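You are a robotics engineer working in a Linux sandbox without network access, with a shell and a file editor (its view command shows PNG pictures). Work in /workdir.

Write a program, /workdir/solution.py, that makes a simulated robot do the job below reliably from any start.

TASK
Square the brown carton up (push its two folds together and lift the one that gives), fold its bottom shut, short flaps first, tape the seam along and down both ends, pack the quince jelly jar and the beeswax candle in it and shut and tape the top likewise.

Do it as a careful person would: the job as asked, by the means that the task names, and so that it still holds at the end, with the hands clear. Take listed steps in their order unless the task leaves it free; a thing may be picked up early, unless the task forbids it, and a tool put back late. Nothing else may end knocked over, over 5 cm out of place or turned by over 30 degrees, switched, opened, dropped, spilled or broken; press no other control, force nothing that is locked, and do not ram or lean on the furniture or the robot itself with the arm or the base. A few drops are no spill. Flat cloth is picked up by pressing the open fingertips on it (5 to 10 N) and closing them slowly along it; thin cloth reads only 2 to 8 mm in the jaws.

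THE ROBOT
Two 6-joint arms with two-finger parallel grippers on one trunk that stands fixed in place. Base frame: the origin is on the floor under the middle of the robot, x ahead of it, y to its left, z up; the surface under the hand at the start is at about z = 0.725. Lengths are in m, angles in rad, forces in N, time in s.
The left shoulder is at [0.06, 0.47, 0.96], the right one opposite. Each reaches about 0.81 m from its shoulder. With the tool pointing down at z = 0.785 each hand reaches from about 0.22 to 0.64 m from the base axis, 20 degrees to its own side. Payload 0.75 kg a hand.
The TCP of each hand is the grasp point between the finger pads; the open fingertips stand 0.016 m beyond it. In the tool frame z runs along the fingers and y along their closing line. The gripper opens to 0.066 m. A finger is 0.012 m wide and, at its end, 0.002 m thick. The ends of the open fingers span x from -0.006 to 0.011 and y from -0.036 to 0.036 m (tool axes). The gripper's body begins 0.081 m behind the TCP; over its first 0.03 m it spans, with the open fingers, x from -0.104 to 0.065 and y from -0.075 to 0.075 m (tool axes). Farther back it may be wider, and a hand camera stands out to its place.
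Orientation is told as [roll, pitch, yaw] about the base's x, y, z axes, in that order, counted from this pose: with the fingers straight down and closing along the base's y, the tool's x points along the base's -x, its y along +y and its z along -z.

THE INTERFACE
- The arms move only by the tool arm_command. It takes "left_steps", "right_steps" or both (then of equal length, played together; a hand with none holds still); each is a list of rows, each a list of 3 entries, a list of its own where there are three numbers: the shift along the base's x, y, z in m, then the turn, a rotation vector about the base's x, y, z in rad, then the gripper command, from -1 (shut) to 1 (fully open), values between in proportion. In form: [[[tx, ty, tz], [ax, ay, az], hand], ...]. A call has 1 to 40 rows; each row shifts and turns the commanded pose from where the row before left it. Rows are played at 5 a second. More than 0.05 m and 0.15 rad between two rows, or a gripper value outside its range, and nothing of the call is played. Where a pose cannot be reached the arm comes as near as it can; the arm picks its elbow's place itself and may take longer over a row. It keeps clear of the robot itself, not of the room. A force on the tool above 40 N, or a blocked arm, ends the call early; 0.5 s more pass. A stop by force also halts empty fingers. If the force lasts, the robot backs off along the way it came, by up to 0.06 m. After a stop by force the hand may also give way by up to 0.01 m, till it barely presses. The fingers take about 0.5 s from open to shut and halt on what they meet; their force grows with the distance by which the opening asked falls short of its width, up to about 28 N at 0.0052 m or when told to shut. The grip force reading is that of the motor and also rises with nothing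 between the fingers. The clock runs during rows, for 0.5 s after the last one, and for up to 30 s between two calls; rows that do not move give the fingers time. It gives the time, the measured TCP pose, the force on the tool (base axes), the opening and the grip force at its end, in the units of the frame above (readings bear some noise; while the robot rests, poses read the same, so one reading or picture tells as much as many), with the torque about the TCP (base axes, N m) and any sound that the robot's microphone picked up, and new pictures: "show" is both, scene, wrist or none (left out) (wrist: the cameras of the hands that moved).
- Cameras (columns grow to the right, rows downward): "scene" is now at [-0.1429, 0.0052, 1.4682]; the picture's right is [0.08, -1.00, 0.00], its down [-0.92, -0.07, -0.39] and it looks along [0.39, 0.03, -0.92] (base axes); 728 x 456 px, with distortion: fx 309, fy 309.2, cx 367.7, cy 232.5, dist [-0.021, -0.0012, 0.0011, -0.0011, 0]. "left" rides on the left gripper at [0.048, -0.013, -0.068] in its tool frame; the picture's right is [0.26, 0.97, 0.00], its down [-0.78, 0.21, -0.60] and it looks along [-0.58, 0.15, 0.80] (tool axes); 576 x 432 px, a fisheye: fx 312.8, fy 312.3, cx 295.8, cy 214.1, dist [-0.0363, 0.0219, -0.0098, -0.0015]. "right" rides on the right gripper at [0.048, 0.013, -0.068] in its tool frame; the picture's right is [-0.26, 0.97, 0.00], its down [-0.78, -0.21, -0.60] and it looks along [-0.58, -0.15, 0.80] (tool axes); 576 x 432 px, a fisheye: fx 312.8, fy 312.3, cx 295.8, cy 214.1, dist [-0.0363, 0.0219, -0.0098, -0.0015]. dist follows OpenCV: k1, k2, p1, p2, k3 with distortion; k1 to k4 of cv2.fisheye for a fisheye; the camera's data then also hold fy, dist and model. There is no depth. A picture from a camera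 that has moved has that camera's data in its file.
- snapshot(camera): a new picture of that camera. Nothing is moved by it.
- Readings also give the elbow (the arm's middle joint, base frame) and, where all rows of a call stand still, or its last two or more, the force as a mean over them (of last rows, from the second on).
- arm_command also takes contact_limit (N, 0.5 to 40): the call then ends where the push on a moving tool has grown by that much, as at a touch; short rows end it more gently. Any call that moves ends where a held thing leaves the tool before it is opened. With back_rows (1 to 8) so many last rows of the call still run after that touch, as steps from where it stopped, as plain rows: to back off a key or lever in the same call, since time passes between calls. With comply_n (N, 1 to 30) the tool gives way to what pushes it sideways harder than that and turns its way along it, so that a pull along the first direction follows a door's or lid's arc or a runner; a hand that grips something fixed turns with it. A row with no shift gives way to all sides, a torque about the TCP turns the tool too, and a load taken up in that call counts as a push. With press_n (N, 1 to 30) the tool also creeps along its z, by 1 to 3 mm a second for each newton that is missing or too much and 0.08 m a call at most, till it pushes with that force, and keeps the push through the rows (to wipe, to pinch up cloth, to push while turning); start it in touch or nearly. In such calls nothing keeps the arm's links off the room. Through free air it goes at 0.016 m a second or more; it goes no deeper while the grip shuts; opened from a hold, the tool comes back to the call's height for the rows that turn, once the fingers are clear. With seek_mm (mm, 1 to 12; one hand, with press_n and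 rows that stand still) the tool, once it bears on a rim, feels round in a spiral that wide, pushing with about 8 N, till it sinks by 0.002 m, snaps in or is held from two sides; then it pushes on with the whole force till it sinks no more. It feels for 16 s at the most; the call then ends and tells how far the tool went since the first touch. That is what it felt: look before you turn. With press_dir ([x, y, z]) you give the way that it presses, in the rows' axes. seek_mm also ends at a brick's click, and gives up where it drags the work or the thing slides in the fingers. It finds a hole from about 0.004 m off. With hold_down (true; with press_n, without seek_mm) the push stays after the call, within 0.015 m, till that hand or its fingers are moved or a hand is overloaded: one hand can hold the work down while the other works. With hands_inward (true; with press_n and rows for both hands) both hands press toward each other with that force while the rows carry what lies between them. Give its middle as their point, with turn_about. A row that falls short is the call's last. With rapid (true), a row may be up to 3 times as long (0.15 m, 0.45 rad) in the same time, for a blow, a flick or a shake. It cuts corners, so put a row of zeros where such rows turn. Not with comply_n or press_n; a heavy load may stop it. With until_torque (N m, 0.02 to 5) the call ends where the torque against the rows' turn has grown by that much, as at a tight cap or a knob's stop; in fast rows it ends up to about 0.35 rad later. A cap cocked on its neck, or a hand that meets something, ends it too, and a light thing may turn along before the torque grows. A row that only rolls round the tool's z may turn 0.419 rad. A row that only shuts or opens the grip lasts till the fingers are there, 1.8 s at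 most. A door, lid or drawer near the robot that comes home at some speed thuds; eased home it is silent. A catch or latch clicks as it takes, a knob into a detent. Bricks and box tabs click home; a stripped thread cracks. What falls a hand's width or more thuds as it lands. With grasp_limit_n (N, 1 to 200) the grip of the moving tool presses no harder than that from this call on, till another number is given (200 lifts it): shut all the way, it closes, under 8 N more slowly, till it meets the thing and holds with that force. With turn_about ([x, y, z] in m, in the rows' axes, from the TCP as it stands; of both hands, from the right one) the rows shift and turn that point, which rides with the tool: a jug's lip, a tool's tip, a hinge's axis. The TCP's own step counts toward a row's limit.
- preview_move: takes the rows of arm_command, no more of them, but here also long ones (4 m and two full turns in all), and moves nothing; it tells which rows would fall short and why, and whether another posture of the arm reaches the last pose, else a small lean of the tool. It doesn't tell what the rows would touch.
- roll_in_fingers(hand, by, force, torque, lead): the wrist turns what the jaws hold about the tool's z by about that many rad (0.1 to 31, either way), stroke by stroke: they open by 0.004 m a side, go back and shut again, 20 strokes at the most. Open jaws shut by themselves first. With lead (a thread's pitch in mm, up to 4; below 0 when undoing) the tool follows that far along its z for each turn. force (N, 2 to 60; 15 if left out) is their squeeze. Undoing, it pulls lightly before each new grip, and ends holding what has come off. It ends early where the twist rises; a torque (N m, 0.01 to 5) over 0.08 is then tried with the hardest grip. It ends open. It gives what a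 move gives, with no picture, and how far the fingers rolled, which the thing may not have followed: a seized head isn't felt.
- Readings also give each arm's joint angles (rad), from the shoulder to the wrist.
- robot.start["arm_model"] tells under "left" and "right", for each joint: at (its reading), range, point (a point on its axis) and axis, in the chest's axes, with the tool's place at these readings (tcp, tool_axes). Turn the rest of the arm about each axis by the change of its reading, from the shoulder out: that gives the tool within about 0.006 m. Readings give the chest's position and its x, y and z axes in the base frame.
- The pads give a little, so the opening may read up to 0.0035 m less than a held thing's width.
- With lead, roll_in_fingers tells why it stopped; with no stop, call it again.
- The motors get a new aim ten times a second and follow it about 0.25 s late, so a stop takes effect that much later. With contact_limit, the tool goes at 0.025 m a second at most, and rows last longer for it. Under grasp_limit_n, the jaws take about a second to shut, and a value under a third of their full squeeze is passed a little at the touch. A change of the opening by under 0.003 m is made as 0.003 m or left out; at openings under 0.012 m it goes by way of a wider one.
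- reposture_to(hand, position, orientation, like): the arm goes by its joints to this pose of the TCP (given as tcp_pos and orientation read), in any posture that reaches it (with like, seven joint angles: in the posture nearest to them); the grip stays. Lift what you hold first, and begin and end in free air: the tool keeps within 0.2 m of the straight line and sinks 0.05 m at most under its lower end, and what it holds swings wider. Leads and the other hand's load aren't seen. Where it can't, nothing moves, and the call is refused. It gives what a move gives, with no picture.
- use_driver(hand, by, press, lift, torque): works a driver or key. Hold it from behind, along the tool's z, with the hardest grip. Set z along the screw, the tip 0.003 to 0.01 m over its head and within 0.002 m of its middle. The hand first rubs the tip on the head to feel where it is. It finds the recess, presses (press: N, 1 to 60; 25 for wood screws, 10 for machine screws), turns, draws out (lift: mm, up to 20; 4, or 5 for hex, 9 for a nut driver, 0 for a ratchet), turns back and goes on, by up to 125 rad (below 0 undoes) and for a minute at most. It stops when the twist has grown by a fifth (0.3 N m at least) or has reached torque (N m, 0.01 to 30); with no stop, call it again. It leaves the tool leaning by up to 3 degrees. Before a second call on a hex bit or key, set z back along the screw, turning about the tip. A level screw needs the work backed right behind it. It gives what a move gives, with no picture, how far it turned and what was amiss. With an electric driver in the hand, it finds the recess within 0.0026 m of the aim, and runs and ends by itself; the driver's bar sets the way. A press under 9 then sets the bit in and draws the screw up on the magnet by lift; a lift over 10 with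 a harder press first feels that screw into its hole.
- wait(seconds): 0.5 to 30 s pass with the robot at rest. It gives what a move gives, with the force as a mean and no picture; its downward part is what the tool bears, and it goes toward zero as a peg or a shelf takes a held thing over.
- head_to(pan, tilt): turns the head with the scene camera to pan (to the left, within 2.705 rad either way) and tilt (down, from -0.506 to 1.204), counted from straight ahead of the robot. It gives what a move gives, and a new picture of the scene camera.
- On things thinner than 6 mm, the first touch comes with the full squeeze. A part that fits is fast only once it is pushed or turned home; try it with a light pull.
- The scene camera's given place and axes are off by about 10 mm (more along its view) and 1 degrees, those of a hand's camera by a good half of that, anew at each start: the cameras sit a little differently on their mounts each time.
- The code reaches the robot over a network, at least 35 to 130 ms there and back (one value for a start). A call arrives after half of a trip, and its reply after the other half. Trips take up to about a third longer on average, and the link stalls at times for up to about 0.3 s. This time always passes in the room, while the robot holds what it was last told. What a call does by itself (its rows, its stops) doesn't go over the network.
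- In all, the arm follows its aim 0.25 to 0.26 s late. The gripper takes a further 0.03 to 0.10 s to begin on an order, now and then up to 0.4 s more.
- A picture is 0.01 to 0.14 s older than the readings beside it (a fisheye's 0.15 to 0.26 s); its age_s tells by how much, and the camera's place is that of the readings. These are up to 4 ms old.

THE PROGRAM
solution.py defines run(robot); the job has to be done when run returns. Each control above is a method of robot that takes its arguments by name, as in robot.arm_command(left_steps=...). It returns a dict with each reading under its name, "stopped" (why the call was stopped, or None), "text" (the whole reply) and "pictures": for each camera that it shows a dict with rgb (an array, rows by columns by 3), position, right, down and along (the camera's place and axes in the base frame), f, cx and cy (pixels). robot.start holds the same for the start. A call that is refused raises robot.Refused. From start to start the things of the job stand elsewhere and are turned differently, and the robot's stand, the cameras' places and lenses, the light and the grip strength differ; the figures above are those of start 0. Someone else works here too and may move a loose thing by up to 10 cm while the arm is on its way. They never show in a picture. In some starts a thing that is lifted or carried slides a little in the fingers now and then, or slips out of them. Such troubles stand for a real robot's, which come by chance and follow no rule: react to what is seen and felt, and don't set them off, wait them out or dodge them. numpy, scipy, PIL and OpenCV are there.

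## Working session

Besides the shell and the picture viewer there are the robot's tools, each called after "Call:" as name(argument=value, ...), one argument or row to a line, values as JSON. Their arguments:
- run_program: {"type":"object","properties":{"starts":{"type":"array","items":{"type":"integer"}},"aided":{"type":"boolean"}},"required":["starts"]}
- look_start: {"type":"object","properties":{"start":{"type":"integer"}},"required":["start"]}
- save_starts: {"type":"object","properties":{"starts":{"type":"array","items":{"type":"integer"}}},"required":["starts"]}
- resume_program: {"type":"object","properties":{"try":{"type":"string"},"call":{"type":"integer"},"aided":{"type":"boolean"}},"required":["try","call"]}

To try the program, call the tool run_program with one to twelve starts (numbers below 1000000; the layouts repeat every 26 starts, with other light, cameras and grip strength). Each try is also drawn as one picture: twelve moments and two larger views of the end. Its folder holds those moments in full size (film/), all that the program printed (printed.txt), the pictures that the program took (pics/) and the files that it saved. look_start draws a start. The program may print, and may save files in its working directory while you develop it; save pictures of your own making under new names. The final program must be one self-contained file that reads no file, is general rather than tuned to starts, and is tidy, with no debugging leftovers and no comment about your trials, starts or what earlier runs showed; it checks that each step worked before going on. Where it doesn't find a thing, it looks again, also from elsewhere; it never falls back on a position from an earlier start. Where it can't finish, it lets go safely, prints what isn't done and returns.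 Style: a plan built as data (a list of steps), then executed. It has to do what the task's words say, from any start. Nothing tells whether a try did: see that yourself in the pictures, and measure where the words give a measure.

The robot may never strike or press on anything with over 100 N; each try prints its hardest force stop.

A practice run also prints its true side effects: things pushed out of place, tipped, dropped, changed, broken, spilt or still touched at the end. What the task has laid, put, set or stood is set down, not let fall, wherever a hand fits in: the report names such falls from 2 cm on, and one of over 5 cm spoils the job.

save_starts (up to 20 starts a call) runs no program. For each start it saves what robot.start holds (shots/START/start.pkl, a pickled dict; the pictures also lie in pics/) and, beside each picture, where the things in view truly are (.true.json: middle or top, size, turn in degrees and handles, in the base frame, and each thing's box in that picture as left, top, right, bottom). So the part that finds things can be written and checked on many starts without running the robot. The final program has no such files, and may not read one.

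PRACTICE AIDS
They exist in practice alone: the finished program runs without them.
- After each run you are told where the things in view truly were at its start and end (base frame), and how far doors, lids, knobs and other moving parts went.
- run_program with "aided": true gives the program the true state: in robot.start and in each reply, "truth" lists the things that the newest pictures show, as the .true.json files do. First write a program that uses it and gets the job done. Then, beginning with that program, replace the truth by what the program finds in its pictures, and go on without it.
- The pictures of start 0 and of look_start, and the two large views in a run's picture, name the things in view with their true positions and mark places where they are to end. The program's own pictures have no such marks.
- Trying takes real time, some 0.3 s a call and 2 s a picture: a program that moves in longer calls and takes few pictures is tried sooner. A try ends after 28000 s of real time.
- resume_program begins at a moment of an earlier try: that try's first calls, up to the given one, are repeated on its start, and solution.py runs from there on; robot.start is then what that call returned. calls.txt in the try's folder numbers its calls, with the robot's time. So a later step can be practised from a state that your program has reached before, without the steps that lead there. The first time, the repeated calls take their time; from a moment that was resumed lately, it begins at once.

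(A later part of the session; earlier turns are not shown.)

```bash
cd /workdir/dev; cat job4.py job5.py
```

```text
    def find_gun(self):
        self.rest(['right'])
        return self.eyes.gun()

    def grip_gun(self, seen, grasp):
        """Takes the lying gun's handle in a loose grip. grasp(gun) is the hand's pose for that."""
        arms = self.arms
        gun = self.approach(seen, lambda gun: {'right': grasp(gun).moved(.2 * Z, grip=1)}, self.eyes.gun_stayed, self.find_gun)
        if not self.gun_astray and (self.gun_home is None or gun.off(self.gun_home) > .036):
            self.gun_home = gun
        self.gun_astray = True
        arms.place({'right': grasp(gun).moved(.055 * Z)}, .003)
        arms.place({'right': grasp(gun)}, step=.015)
        arms.set_grip({'right': -1}, 8, grasp_limit_n=12)
        arms.show('grip', 'right')  #D
        demand(.016 < arms.opening('right') < .032, 'the handle of the tape gun was missed')
        return gun

    def release_gun(self):
        self.arms.set_grip({'right': 1}, 4, grasp_limit_n=200)
        self.arms.shift('right', .15 * Z, step=.02)

    def slide_gun(self):
        """Slides the gun back to its place, if it has come to lie elsewhere. A wide turn is made away from the carton."""
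        def grasp(gun):
            bearing = gun_bearing(gun)
            return Way(gun.point(GUN_GRIP), Rz(np.clip(gun.yaw, bearing - 2.9, bearing + 2.9)) @ DOWNWARD)
        gun, home = self.find_gun(), self.gun_home
        print('   gun off home %.0f mm' % (gun.off(home) * 1e3))  #D
        if gun.off(home) > .028:
            gun = unwound(self.grip_gun(gun, lambda gun: grasp(unwound(gun))))
            self.arms.set_grip({'right': -1}, 4, grasp_limit_n=200)
            aside = np.array([.4, min(home.p[1], -.39), home.p[2]])
            stations = [gun] + [Spot(aside, yaw) for yaw in (gun.yaw, home.yaw) if abs(gun.yaw - home.yaw) > .7] + [home]
            path = [a.toward(b, k) for a, b in zip(stations, stations[1:]) for k in np.linspace(0, 1, 10)]
            self.arms.place({'right': [grasp(spot).moved(.004 * Z) for spot in path] + [grasp(home)]}, .003, step=.012, turn=.06)
            self.release_gun()
            demand(self.find_gun().off(home) < .035, 'the tape gun is not in its place')
        self.gun_astray = False

    def gun_stages(self, gun):
        """The hand's way while it stands the gun up over its nose. Its turns are the same however the gun has shifted in it."""
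        stages = (45, -4, 0), (52, -10, 0), (60, -20, 0), (67, -33, 0), (74, -50, .02), (82, -70, .04), (90, -90, .06)
        axes = gun_in_hand(SWIVEL)[1]
        in_hand = self.in_hand[0] + (self.in_hand[1] - axes) @ GUN_NOSE, axes
        return [holding(*gun_raised(gun, *stage), in_hand).moved(force=(GUN_WEIGHT if stage[2] else 2) * Z) for stage in stages]

    def swivel_gun(self, gun, angles):
        ways = [holding(*gun_raised(gun, a), gun_in_hand(a)).moved(force=2 * (a > 0) * Z) for a in angles]
        self.arms.move({'right': ways}, step=.014)

    def bear_gun(self):
        self.arms.load['right'] = GUN_WEIGHT, self.in_hand[0] + self.in_hand[1] @ GUN_MASS

    def sight_gun(self, on_seam=False):
        """Sees how the gun truly lies to the hand as it is read."""
        demand(self.arms.holds('right'), 'the tape gun has left the hand')
        at = self.arms.at('right')
        roller, axes = self.eyes.held_gun(self.roller(), at.R @ self.in_hand[1], at, self.carton, on_seam)
        self.in_hand = at.R.T @ (roller - at.p), at.R.T @ axes
        self.bear_gun()

    def show_gun(self):
        """Holds the gun beside the far end, where all of it can be seen."""
        self.arms.move(self.gun_at(self.carton.on_seam(-.16, .02) - .1 * self.carton.d, -8), step=.02)
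        self.sight_gun()

    def take_gun(self):
        """Lifts the gun's handle in a loose grip, so that it swivels, and then stands the gun up."""
        arms = self.arms
        if self.gun_astray:
            self.slide_gun()
        gun = self.grip_gun(self.find_gun(), lambda gun: holding(*gun_raised(within_wrist(gun, GUN_GRIP), 0), gun_in_hand(0)))
        gun = within_wrist(gun, GUN_NOSE)
        self.swivel_gun(gun, np.linspace(5, SWIVEL, 8))
        arms.set_grip({'right': -1}, 5, grasp_limit_n=200)
        self.in_hand = gun_in_hand(SWIVEL)
        arms.move({'right': self.gun_stages(gun)}, step=.015)
        arms.goal['right'] = arms.goal['right'].moved()
        self.bear_gun()
        arms.world(gun=self.in_hand)  #D
        self.show_gun()

    def lay_gun(self):
        """Sets the gun on its nose, and lets it swivel back in a loose grip."""
        arms, place = self.arms, within_wrist(self.gun_home, GUN_MASS, 18)
        self.show_gun()
        stages = self.gun_stages(place)[::-1]
        arms.place({'right': stages[0].moved()}, .003, step=.02)
        arms.goal['right'], arms.load['right'] = arms.goal['right'].moved(force=GUN_WEIGHT * Z), None
        arms.move({'right': stages}, step=.012)
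        self.in_hand = None
        arms.show('nose down', 'right')  #D
        arms.set_grip({'right': -1}, 4, grasp_limit_n=12)
        self.swivel_gun(place, np.linspace(SWIVEL - 3, 0, 8))
        arms.world(gun=None, box=None)  #D
        self.release_gun()

    def return_gun(self):
        if self.in_hand is not None:
            self.lay_gun()
        self.slide_gun()

    def withdraw_gun(self):
        """Takes the gun up off the carton and toward the robot, from wherever it is."""
        box, roller = self.carton, self.roller()
        lean = np.degrees(np.arcsin(self.arms.at('right').R @ self.in_hand[1][:, 0] @ box.u))
        above = np.r_[roller[:2], box.top[2] + .045]
        aside = above - (.13 + (above - box.top) @ box.d) * box.d
        self.arms.move(in_turn([self.gun_at(above, min(lean, 30)), self.gun_at(aside, min(lean, 10))]), step=.012, turn=.07)

    def gun_at(self, point, lean, force=(0, 0, 0)):
        return {'right': holding(point, gun_rolling(np.cross(Z, self.carton.d), lean), self.in_hand, force)}

    def roller(self):
        at = self.arms.at('right')
        return at.p + at.R @ self.in_hand[0]

    def told(self, tag):  #D
        arms, ahead = self.arms, -self.carton.u; v = self.roller() - self.carton.top; F = np.array(arms.last['right_ft_force'])  #D
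        print(tag, '%4.0f %3.0f %4.0f' % (v @ ahead * 1e3, v @ np.cross(Z, ahead) * 1e3, v[2] * 1e3), 'F %.1f %.0f' % (arms.push('right', self.roller(), ahead), F[2]), 'op', arms.opening('right'), ''.join(s[0] for s in arms.sounds))  #D
  #D
    def roll(self, start, end, into, lean, again):
        """Presses the roller on at start, rolls it to end, harder where the tape is not heard to stick, and lifts it.
        Tells whether it slipped over an edge on the way."""
        arms, off, along, heard = self.arms, start - .014 * into, unit(end - start), len(self.arms.sounds)
        length, clear, on_wall = (end - start) @ along, self.carton.on_seam(0, .008)[2], not into[2]
        force, *harder = (WALL_FORCES if on_wall else SEAM_FORCES)[again:]

        def stuck():
            return sum(strips(arms.sounds[heard:]))

        def trailing():
            """How far the roller has fallen back, as the gun's handle pries the jaws apart."""
            return 0 if on_wall else 16 * np.cos(rad(lean)) * np.clip(arms.opening('right') - jaws, 0, .002)

        def gone():
            return (self.roller() - start) @ along - trailing()

        def sunk():
            if MOCK: return 0  #D
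            return (self.roller() - start) @ into

        def press(aim):
            """Tells how much deeper the roller has to be aimed. On the seam, friction hides the force; the arm's lag tells it."""
            arms.move(self.gun_at(start + aim * along + depth * into, lean, force * into), step=.0035, turn=.03)
            if on_wall or not aim: self.told('press')  #D
            if MOCK: return 0  #D
            if on_wall:
                return .004 * np.clip(force - arms.push('right', self.roller(), into), -2.5, 2.5)
            return .8 * np.clip(sunk() - depth, -.01, .01)
        arms.shift('right', max(0, clear - self.roller()[2]) * Z, step=.012)
        arms.place(self.gun_at(np.r_[off[:2], max(off[2], clear)], lean), .004, step=.015, turn=.07)
        self.sight_gun()
        arms.place(self.gun_at(off, lean), step=.012, turn=.07)
        depth = 0.
        for _ in range(3 + on_wall):
            lacking = press(0)
            depth += lacking
            if abs(lacking) < .0024:
                break
        before, jaws = self.roller(), arms.opening('right')
        self.sight_gun(not on_wall)
        depth += (self.roller() - before) @ into
        if on_wall:
            depth += press(np.clip(gone(), 0, .007))
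        elif gone() > .007:
            press(0)
        aim = gone()
        silence = CELL + (.002 if on_wall else .008)
        count, due = stuck(), aim + (silence if stuck() or not on_wall else .6 * CELL)
        while aim < length + .009 + trailing() and gone() < length - .002 and sunk() < .03:
            if due < gone() < length - .012 and harder:
                force = harder.pop(0)
                print('harder', force)  #D
            else:
                aim += np.clip(length - gone(), .004, .008)
            depth += np.clip(press(aim), -.005, .003) * on_wall
            if stuck() != count:
                count, due = stuck(), gone() + silence
        self.told('rolled'); arms.sounds += ['rip'] * 9 * MOCK  #D
        slipped, last = sunk() > .03 and gone() < length - .015, start + gone() * along + min(depth, sunk()) * into
        arms.move(in_turn([self.gun_at(last - up * into, lean) for up in (0, .016)]), step=.006)
        return slipped

    def lay(self, pieces, start, end, into, lean):
        """Rolls till at least so many pieces stick in one pass: if need be again, harder, and from a little elsewhere.
        Tells whether they have joined on to the strip."""
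        along, sounds, first = unit(end - start), self.arms.sounds, len(self.arms.sounds)
        for again, back, aside in ((0, 0, 0), (1, .007, 0), (1, -.005, .008), (0, .007, -.008), (1, 0, .015), (2, 0, -.015)):
            shift, heard = aside * self.carton.d, len(sounds)
            if self.roll(start + shift - back * along, end + shift, into, lean, again):
                start = start + .014 * along
            elif max(strips(sounds[heard:])) >= pieces:
                return strips(sounds[first:])[0] > 0
        raise Trouble('the tape would not stick')

    def tape_far_end(self):
        """Rolls up the far wall and onto the seam: again, and nearer to the corner, if the strip parts there."""
        arms, box = self.arms, self.carton
        arms.world(box=(box.top - .085 * Z, np.column_stack([box.u, box.d, Z]), np.array([.1035, .068, .085])))  #D
        arms.move(self.gun_at(box.on_seam(-.15, .03) - .02 * box.d, -8), step=.02)
        self.sight_gun()
        for nearer in (0, .005, .01):
            self.lay(3, box.on_end(1, .046), box.on_end(1, .003 - nearer / 2), -box.u, -8)
            if self.lay(2, box.on_seam(-.096 - nearer), box.on_seam(-.042), -Z, 13):
                break

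    def tape_seam(self):
        """Now that the first pieces keep the flaps down, the left hand makes way."""
        arms, box = self.arms, self.carton
        hand = arms.at('left')
        arms.move({'left': [hand, hand.moved(.02 * Z), hand.moved(.055 * Z - .015 * box.u + .05 * box.d)]}, step=.008)
        arms.travel({'left': Way([.34, .24, 1.], self.beside_seam(0)['left'].R, grip=-1)})
        self.lay(5, box.on_seam(-.05), box.on_seam(.066), -Z, 15)
        self.carton = box.but(taped=True)

    def beside_seam(self, back, force=0.):
        box = self.carton
        R = leaning(rad(47), -box.d, box.u) @ Rz(rad(-50))
        return {'left': eased('left', tip_at(box.top + .04 * box.u + .016 * box.d + .004 * Z - back * R[:, 2], R, -force * Z, -1))}

    def tape_near_end(self):
        """The left hand keeps the carton in its place. At the end the gun is drawn off, which cuts the strip."""
        arms, box = self.arms, self.carton
        arms.move(self.gun_at(box.on_seam(.056, .016), NEAR_LEAN), step=.015, turn=.07)
        arms.place(self.beside_seam(.04), .004)
        arms.move(in_turn([self.beside_seam(.004), self.beside_seam(0, 16)]), step=.006)
        arms.show('held', 'left')  #D
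        for nearer in (0, .005, .01):
            self.lay(1, box.on_seam(.056), box.on_seam(.1 + nearer), -Z, NEAR_LEAN)
            if self.lay(2, box.on_end(-1, .005 - nearer / 2), box.on_end(-1, .047), box.u, NEAR_LEAN):
                break
        stages = (.025, .042, 40), (.05, .03, 30), (.055, -.035, 22)
        arms.move(in_turn([self.gun_at(box.on_end(-1, down) - out * box.u, lean) for out, down, lean in stages]), step=.008, turn=.06)
        arms.move(self.gun_at(box.on_seam(.14, .02) - .13 * box.d, 10), step=.015)
        print('sounds', ''.join(s[0] for s in arms.sounds))  #D
        arms.sounds += ['snap'] * MOCK  #D
        demand(not strips(arms.sounds)[-1], 'the tape was not cut')
        arms.move(in_turn([self.beside_seam(0), self.beside_seam(.06)]), step=.008)
        self.rest(['left'])

    def check_tape(self):
        self.verify(not self.eyes.bare_pieces(self.look()), 'the strip of tape seems to have a gap')

    def clasp(self, spot, pitch, place, tipped):
        """Takes the standing carton by its end walls between the pads of the outer fingers, and sets it down
        at place, tipped away from the robot. spot: how far toward the far wall and the top from its middle."""
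        arms, lean, higher = self.arms, rad(22 if tipped else 30), dict.fromkeys(HANDS, 0.)

        def between(box, k, gap, lift=0., force=0., back=0., up=0.):
            now, angle = box.toward(place, k), k * rad(tipped)
            A = Rz(now.yaw + np.pi / 2) @ Ry(angle)
            middle = np.array([now.x, now.y, TABLE + HEIGHT[box.stance] * np.cos(angle) + (WIDE + CARD) / 2 * np.sin(angle) + lift])
            ways = {}
            for h in HANDS:
                out, R = -SIDE[h] * Y, Ry(rad(pitch)) @ leaning(lean, SIDE[h] * Y, Y) @ Rz(SIDE[h] * rad(pitch) / 6)
                point = [spot[0], 0, spot[1] + higher[h]] + (LONG / 2 + gap) * out + .033 * SIDE[h] * R[:, 1] + back * Ry(rad(pitch)) @ Z
                ways[h] = eased(h, tip_at(middle + A @ point + up * (Z - .4 * X), A @ R, -force * A @ out, 1), .59)
            return ways

        def gap_at(k):
            return np.mean([SIDE[h] * (arms.at(h).p - way.p) @ box.toward(place, k).u for h, way in between(box, k, 0).items()])
        if self.carton.stance == 'lying':
            return
        box = self.hover(lambda box: between(box, 0, .07, back=.03, up=.05))
        gap = .028 + .03 * abs(np.sin(rad(pitch)))
        arms.place(between(box, 0, gap, back=.035), .004)
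        arms.move(between(box, 0, gap), step=.012)
        for h in HANDS:
            held_up = arms.at(h).p[2] - arms.goal[h].p[2]
            if held_up > .002 and arms.last[h + '_ft_force'][2] > 7:
                higher[h] = held_up + .004
        arms.show('lowered'); print(higher)  #D
        arms.place(between(box, 0, gap), .003)
        before = np.inf
        while before - gap > .002:
            arms.move(between(box, 0, gap - .005, 0, SQUEEZE), step=.005)
            before, gap = gap, gap_at(0)
            arms.show('clamped %.0f %.0f' % (before * 1e3, gap * 1e3))  #D
            if MOCK: gap = 0; break  #D
            demand(gap > -.024, 'the end walls were missed')
        self.perhaps, height = [place], .032 if box.stance == 'inverted' else .008
        arms.move(between(box, 0, gap, .6 * height, SQUEEZE), step=.005)
        for shares in np.linspace(.05, 1, 12).reshape(3, 4):
            arms.move(in_turn([between(box, k, gap, height, SQUEEZE) for k in shares]), step=.01, turn=.06)
            arms.show('carried %.0f' % (gap_at(shares[-1]) * 1e3))  #D
            if MOCK: continue  #D
            gap += np.clip(gap_at(shares[-1]) - gap, -.006, .006)
        arms.move(between(box, 1, gap, -.002, SQUEEZE), step=.006)
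        arms.show('set')  #D
        arms.move(in_turn([between(box, 1, gap), between(box, 1, gap + .018), between(box, 1, gap + .03, up=.05)]), step=.01)
        self.carton, self.perhaps = place, [box]
        demand(self.look().stance == place.stance, 'the carton slipped between the hands')

    def reposition(self, pitch, tolerances, **place):
        """Brings the standing carton to a place, unless it is near enough; with each try, less near will do."""
        for tolerance in tolerances:
            if self.carton.off(self.carton.but(**place)) > tolerance:
                self.clasp((0, WALL / 2 - .018), pitch, self.carton.but(**place), 0)

    def align(self):
        self.reposition(0, (.03, .04), **TAPING[self.carton.stance])

    def straighten(self):
        place = dict(x=.45, y=0., yaw=-np.pi / 2)
        self.reposition(-15, (.015, .03), **place)
        demand(self.carton.stance == 'lying' or self.carton.off(self.carton.but(**place)) < .05, 'the carton was not set straight')

    def lay_down(self):
        """Tips the inverted carton, so that it lies with its open end toward the robot."""
        self.clasp((.022 - WIDE / 2, -.015), -63, Carton('lying', .455, 0., -np.pi / 2, taped=True), 90)

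    def pack(self, name, side):
        """Sets a thing on the carton's floor, on its far (1) or near (-1) side. The hand's camera faces the free side."""
        arms = self.arms

        def over(foot, up=0., grip=None):
            across = side * np.cross(Z, self.carton.u)
            return {'left': Way(foot + (ITEM_HEIGHT[name] - .002 + up) * Z, leaning(rad(8), across, np.cross(Z, across)), grip=grip)}

        def find():
            self.rest()
            return self.eyes.item(name)

        def beneath(item):
            arms.place(over(item.p, .045), .003)
            return self.eyes.item_under_hand(name, item)
        foot = self.approach(find(), lambda item: over(item.p, .09, 1), beneath, find).p
        arms.place(over(foot, .035))
        arms.place(over(foot), step=.012)
        arms.set_grip({'left': -1}, 7, grasp_limit_n=14)
        arms.show('grip', 'left')  #D
        demand(.04 < arms.opening('left') < .056, f'the {name} was missed')
        self.way_back = [over(foot, .19), over(foot)]
        arms.move(in_turn([over(foot, .02), over(foot, .19)]), step=.02)
        box = self.carton = self.eyes.carton([self.carton])
        floor = np.r_[(box.c + side * .029 * np.cross(Z, box.u))[:2], TABLE + .005]
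        arms.place(over(floor, .19), step=.025)
        arms.show('above', 'left'); arms.snap('left')  #D
        arms.place(over(floor, .03), step=.015)
        arms.touch(['left'], over(floor)['left'].tip[2])
        arms.show('down', 'left')  #D
        demand(arms.opening('left') > .04, f'the {name} has left the hand')
        arms.set_grip({'left': 1}, 4, grasp_limit_n=200)
        self.way_back = []
        arms.move(over(floor, .15), step=.02)
        self.eyes.item_under_hand(name, Spot(floor)); arms.snap()  #D
        self.rest()

    def set_down(self):
        arms = self.arms
        if self.in_hand is not None and arms.holds('right'):
            self.withdraw_gun()
            self.lay_gun()
        elif self.way_back and arms.holds('left'):
            arms.shift('left', (self.way_back[0]['left'].p - arms.goal['left'].p) * Z, step=.02)
            arms.place(in_turn(self.way_back), .003, step=.02)
            self.way_back = []

    def let_go(self):
        """Sets down what the hands hold, opens them and takes them away."""
        arms = self.arms
        arms.wait(.5)
        for _ in range(2):
            with suppress(Trouble):
                self.set_down()
        self.in_hand, self.way_back, arms.load['right'] = None, [], None
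        laden = list(filter(arms.holds, HANDS))
        if laden:
            with suppress(Trouble):
                drop = min(arms.at(h).tip[2] for h in laden) - TABLE
                arms.move({h: eased(h, arms.goal[h].moved(-drop * Z)) for h in laden}, step=.005, contact_limit=6)
            arms.set_grip(dict.fromkeys(laden, 1), grasp_limit_n=200)
        self.rest()

    def recover(self):
        self.let_go()
        if self.carton.stance != 'lying' and not self.carton.taped:
            self.perhaps += [self.carton.but(flaps=flaps) for flaps in (OPEN, SHORT_FOLDED, CREASED, SHUT)]
        self.look()
```

```bash
cd /workdir/dev; cat eye1.py eye2.py
```

```text
BOARD = np.array([-.241, .168, .591, .851])


def blurred(image, sigma):
    return cv2.GaussianBlur(image, (0, 0), sigma)


def pixels(image, uv):
    """The image's values at rows of places between its pixels; nought outside it."""
    uv = uv.astype(np.float32)
    return cv2.remap(image, uv[..., 0], uv[..., 1], cv2.INTER_LINEAR)


class View:
    """A picture with its camera. mount: how far the camera is shifted and turned, in its own axes."""

    def __init__(self, picture, mount):
        self.fisheye, self.dist = picture.get('model') == 'fisheye', np.array(picture['dist'], float)
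        scale = 1 / 3 if self.fisheye else 1
        self.rgb = cv2.resize(np.asarray(picture['rgb'], np.float32), None, fx=scale, fy=scale, interpolation=cv2.INTER_AREA)
        axes = Rot.from_matrix(np.column_stack([picture[k] for k in ('right', 'down', 'along')])).as_matrix()
        self.place, self.axes = picture['position'] + axes @ mount[:3], axes @ rot(mount[3:])
        self.focal = scale * np.array([picture['f'], picture['fy']])
        self.centre = scale * (np.array([picture['cx'], picture['cy']]) + .5) - .5

    def project(self, points):
        q = (points - self.place) @ self.axes
        if self.fisheye:
            aside = np.hypot(q[..., :1], q[..., 1:2]) + 1e-9
            angle = np.minimum(np.arctan2(aside, q[..., 2:]), 1.4)
            return q[..., :2] / aside * angle * np.polyval([*self.dist[::-1], 1], angle ** 2) * self.focal + self.centre
        k1, k2, p1, p2, k3 = self.dist
        x, y = q[..., 0] / q[..., 2], q[..., 1] / q[..., 2]
        r2 = np.minimum(x * x + y * y, 4)
        grow = 1 + r2 * (k1 + r2 * (k2 + r2 * k3)) + 2 * (p1 * y + p2 * x)
        return np.stack([x * grow + p2 * r2, y * grow + p1 * r2], -1) * self.focal + self.centre

    def inside(self, uv, margin=2):
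        return ((uv > margin) & (uv < np.array(self.rgb.shape[1::-1]) - 1 - margin)).all(-1)

    def across(self, points, tangents):
        """Where points of edges lie in the picture, and the way across the edges there."""
        uv = self.project(points)
        along = self.project(points + .001 * tangents) - uv
        return uv, along[..., ::-1] * [1, -1] / (np.linalg.norm(along, axis=-1, keepdims=True) + 1e-9)


def board_outline():
    back, front, side, top = BOARD
    corners = np.array([[front, side, top], [front, -side, top], [back, -side, top], [back, side, top]])
    sides = list(zip(corners, np.roll(corners, -1, 0)))
    return np.vstack([np.linspace(a, b, 74)[2:-2] for a, b in sides]), np.repeat([unit(b - a) for a, b in sides], 70, 0)


def board_edges(view, reach):
    """Points of the outline of the robot's black board, where they are seen, and the way across the edge there."""
    points, tangents = board_outline()
    uv, out = view.across(points, tangents)
    offsets = np.arange(-reach, reach + .1, .25)
    ahead = ((points - view.place) @ view.axes[:, 2] > .2) & view.inside(uv, reach + 1)
    points, uv, out = points[ahead], uv[ahead], out[ahead]
    profile = pixels(blurred(view.rgb, .7), uv[:, None] + offsets[:, None] * out[:, None])
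    if reach > 5:
        hue = profile / (profile.sum(-1, keepdims=True) + 20)
        hue -= hue.mean(-1, keepdims=True)
        coloured = np.linalg.norm(hue - np.median(hue[:, :8], (0, 1)), axis=-1) > .05
        found, good = offsets[coloured.argmax(1)], coloured.any(1) & ~coloured[:, 0]
    else:
        energy = (np.diff(profile, axis=1) ** 2).sum(-1) ** 2
        found, good = energy @ (offsets[1:] - .125) / (energy.sum(1) + 1e-9), energy.max(1) > 6 * energy[:, [0, -1]].max(1) + 4
    return points[good], (uv + found[:, None] * out)[good], out[good]


def camera_mount(pictures):
    """How the scene camera truly sits, from the outline of the robot's own board."""
    mount = np.zeros(6)
    for reach in (28, 10, 3, 3):
        seen = [board_edges(View(picture, mount), reach) for picture in pictures]

        def misses(mount):
            off = [((View(picture, mount).project(points) - uv) * out).sum(1) for picture, (points, uv, out) in zip(pictures, seen)]
            return np.r_[np.concatenate(off) / (reach / 10), mount / [.02, .02, .03, .04, .04, .04]]
        mount = least_squares(misses, mount, loss='cauchy' if reach < 20 else 'soft_l1', x_scale=.01).x
    return mount


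TABLE_COLOUR, TAPE = np.float32([230, 190, 145]), .048


def ramp(values, nought, one):
    return np.clip((values - nought) / (one - nought), 0, 1).astype(np.float32)


class Scene(View):
    """A view with its colours balanced on the table, and with maps of its edges' strength and slant."""

    def __init__(self, picture, mount):
        super().__init__(picture, mount)
        smooth = blurred(self.rgb, .7)
        table = pixels(smooth, self.project(grid(np.linspace(.26, .62, 40), np.linspace(-.5, .5, 80), [TABLE])[None]))[0]
        wood = (table[:, 0] > 1.05 * table[:, 1]) & (table[:, 0] > .6 * np.percentile(table[:, 0], 97))
        red, green, blue = np.moveaxis(smooth * (TABLE_COLOUR / np.median(table[wood], 0) if wood.sum() > 20 else 1), -1, 0)
        self.light = red + green + blue
        self.warm, self.green = (red - blue) / (self.light + 40), (green - red) / (self.light + 40)
        grey = (np.abs(self.warm - .02) < .06) & (np.abs(self.green + .02) < .035) & (self.light < 500)
        _, parts, sizes, _ = cv2.connectedComponentsWithStats(cv2.morphologyEx(grey.astype(np.uint8), cv2.MORPH_OPEN, np.ones((4, 4), np.uint8)))
        self.robot = ((parts > 0) & (sizes[parts, cv2.CC_STAT_AREA] > 160)).astype(np.uint8)
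        hidden = cv2.dilate(self.robot, np.ones((6, 6), np.uint8)).astype(np.float32)
        down, right = np.gradient(np.dstack([np.log(self.light + 60), 5 * self.warm, 3 * self.green]), axis=(0, 1))
        slant = blurred(np.dstack([(right * right - down * down).sum(-1), 2 * (right * down).sum(-1)]), .8)
        energy = np.linalg.norm(slant, axis=-1, keepdims=True) + 1e-9
        slant *= np.log1p(energy / .02 ** 2) ** .6 / energy * (1 - hidden[..., None])
        fine = np.dstack([slant, hidden]).astype(np.float32)
        self.maps = fine, blurred(fine, 1.3), blurred(fine, 2.5)
        self.colours = {'green': ramp(self.green, 0, .05), 'sage': ramp(self.green, -.05, -.01), 'orange': ramp(self.warm, .19, .25),
                        'pale': ramp(self.warm, .36, .26) * ramp(self.green, .04, .01),
                        'black': ramp(self.warm, .2, .14) * ramp(self.green, .05, .02) * ramp(self.light, 340, 250),
                        'white': ramp(self.warm, .1, .07) * ramp(self.green, .02, 0) * ramp(self.light, 450, 520)}

    def hue(self, colour, points):
        """For rows of points: what share of them has this colour."""
        return pixels(self.colours[colour], self.project(points)).mean(-1)

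    def edginess(self, points, tangents, level):
        """For rows of points on edges: how well the picture bears each out, and how far it is hidden."""
        uv, n = self.across(points, tangents)
        a, b, hidden = np.moveaxis(pixels(self.maps[level], uv), -1, 0)
        return a * (n[..., 0] ** 2 - n[..., 1] ** 2) + 2 * b * n[..., 0] * n[..., 1], hidden


def climb(score, start, spread, levels=(2, 2, 1, 1, 1, 0, 0, 0, 0, 0, 0, 0), count=160):
    """The best parameters near start. score takes rows of them and how blurred a picture to use."""
    draw, mean, cov = np.random.default_rng(0), np.array(start, float), np.diag(np.square(spread) + 1e-12)
    for level in levels:
        tried = mean + draw.standard_normal((count, len(mean))) @ np.linalg.cholesky(cov).T
        best = tried[np.argsort(-score(tried, level))[:count // 8]] - mean
        mean, cov = mean + best.mean(0), .25 * cov + .75 * best.T @ best / len(best)
    return mean


def peaks(tried, scores, apart, count):
    """The best few rows that lie apart from each other."""
    found = []
    for _ in range(count):
        found.append(tried[scores.argmax()])
        scores = np.where((np.abs(tried - found[-1]) < apart).all(1), -np.inf, scores)
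    return found


def grid(*axes):
    return np.stack(np.meshgrid(*axes), -1).reshape(-1, len(axes))


class CartonModel:
    """The carton's panels and edges, as sums of its axes u, d and t, its walls' normals and its flaps' ways."""

    def __init__(self, carton):
        self.stance = carton.stance
        u, d, t, short, long, *flaps = np.eye(9)
        other_shut = carton.stance == 'upright' or (carton.stance == 'lying' and carton.taped)
        self.panels, lines = [], []
        for i, (side, is_long) in enumerate(((-1, 0), (1, 0), (-1, 1), (1, 1))):
            way, half, out = (u, LONG / 2, side * long) if is_long else (d, WIDE / 2, side * short)
            middle = side * (WIDE / 2 * d if is_long else LONG / 2 * u) + CARD / 2 * out
            corner = middle - half * way - WALL / 2 * t
            self.panels.append((corner, 2 * half * way, WALL * t))
            if is_long:
                lines += [(corner + k * LONG * u + CARD / 2 * (2 * k - 1) * short, WALL * t, 1) for k in (0, 1)]
            ends = (1, flaps[i], carton.flaps[i] > .3), (-1, -out if other_shut else -t, other_shut)
            for end, flap, folded in ends:
                inset = 0 if is_long else .004
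                hinge, width = middle + end * (WALL / 2 - inset) * t - (half - .002) * way, 2 * (half - .002) * way
                lines.append((hinge, width, 1 if folded else .4))
                if end > 0 or not other_shut:
                    self.panels.append((hinge, width, FLAP * flap))
                    lines += [(hinge, FLAP * flap, 1), (hinge + width, FLAP * flap, 1), (hinge + FLAP * flap, width, 1)]
        if carton.taped and carton.stance != 'lying':
            for edge in (-TAPE / 2 * d, TAPE / 2 * d):
                start = edge + (WALL + CARD) / 2 * t - (LONG / 2 + CARD) * u
                lines += [(start, (LONG + 2 * CARD) * u, 1), (start, -3 * CELL * t, 1)]
        samples = [(a + k * b, b / np.abs(b).max(), weight) for a, b, weight in lines
                   for n in [int(np.abs(b).max() / .011)] for k in (np.arange(n) + .5) / n]
        self.points, self.tangents, self.weights = map(np.array, zip(*samples))

    def axes(self, rows):
        """rows: x, y, yaw, angle, and the folds of the short flaps, the near one and the far one."""
        x, y, yaw, angle, *folds = (column[:, None] for column in np.atleast_2d(rows).T)
        u, level = np.cos(yaw) * X + np.sin(yaw) * Y, np.cos(yaw) * Y - np.sin(yaw) * X
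        up = Z + 0 * u
        long, t, z = (up, -level, CARD + WIDE / 2 * np.sin(angle)) if self.stance == 'lying' else (level, up, HEIGHT[self.stance])
        d, short = np.cos(angle) * u + np.sin(angle) * long, np.sin(angle) * u - np.cos(angle) * long
        flaps = [np.cos(fold) * t - np.sin(fold) * out for fold, out in zip([folds[0]] + folds, (-short, short, -long, long))]
        return (x * X + y * Y + (TABLE + z) * Z)[:, None], np.stack([u, d, t, short, long] + flaps, 1)

    def in_view(self, row, eye):
        """Which of the edges' points no panel hides."""
        centre, axes = (a[0] for a in self.axes(row))
        points, seen = centre + self.points @ axes, True
        rays = eye - points
        for corner, a, b in np.array(self.panels) @ axes:
            normal = np.cross(a, b)
            far = (centre + corner - points) @ normal / (rays @ normal + 1e-12)
            on = (points + far[:, None] * rays - centre - corner) @ np.linalg.pinv([a, b])
            seen &= ~((far > .003) & (np.abs(on - .5) < .5).all(1))
        return seen

    def scorer(self, scene, row, every=1):
        """Scores rows of parameters by the edges that are in view at this one."""
        k = np.flatnonzero(self.in_view(row, scene.place))[::every]

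        def score(rows, level, hidden_worth=.4):
            centre, axes = self.axes(rows)
            edge, hidden = scene.edginess(centre + self.points[k] @ axes, self.tangents[k] @ axes, level)
            return (edge + hidden_worth * hidden) @ self.weights[k] / self.weights[k].sum()
        return score

    def fit(self, scene, row, spread):
        row = climb(self.scorer(scene, row, 2), row, spread, (2, 1, 1, 1, 0, 0))
        row = climb(self.scorer(scene, row), row, .3 * spread, (0,) * 6)
        return self.scorer(scene, row)(row, 0)[0], row

    def sheared(self, row, angle, side):
        """The row with another angle, the near or the far wall staying in its place."""
        new = row + np.r_[0, 0, 0, angle, 0, 0, 0]
        new[:2] += side * WIDE / 2 * (self.axes(new)[1][0, 1] - self.axes(row)[1][0, 1])[:2]
        return new


def find_carton(scene, prior, rigid=False):
    """The carton, in the stance of prior and within a hand's width of it, and how well it fits.
    If rigid, it keeps the shape of prior."""
    model, folds = CartonModel(prior), prior.flaps[1:]
    loose = np.where((folds > .3) & (folds[1] < 1.4), .1, .02) * (prior.stance != 'lying')

    def best(starts):
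        fits = [model.fit(scene, row, np.r_[.004, .004, .035, np.r_[.04 * (row[3] > .1), loose] * (not rigid)]) for row in starts]
        return max(fits, key=lambda fit: fit[0])[1]
    angles = rad([2, 25, 50, 70, 88]) if prior.stance == 'lying' and not prior.taped else rad([80, 89, 98])
    starts, shifts = [prior.row], np.arange(-.128, .129, .008)
    for angle in [prior.angle] if rigid else angles:
        tried = grid(prior.x + shifts, prior.y + shifts, prior.yaw + rad(np.arange(-42, 43, 6)), [angle], *folds[:, None])
        scores = model.scorer(scene, tried[len(tried) // 2], 3)(tried, 2)
        starts += peaks(tried, scores, np.r_[.02, .02, .2, np.ones(4)], 2)
    row = best(starts)
    if row[3] > .1 and not rigid:
        row = best([row] + [model.sheared(np.r_[row[:4], folds], angle, side) for angle in (-.12, .12) for side in (-1, 1)])
    found = prior.but(x=row[0], y=row[1], yaw=row[2], angle=max(row[3], rad(2)), flaps=row[[4, 4, 5, 6]])
    return found, model.scorer(scene, row)(row, 0)[0]
```

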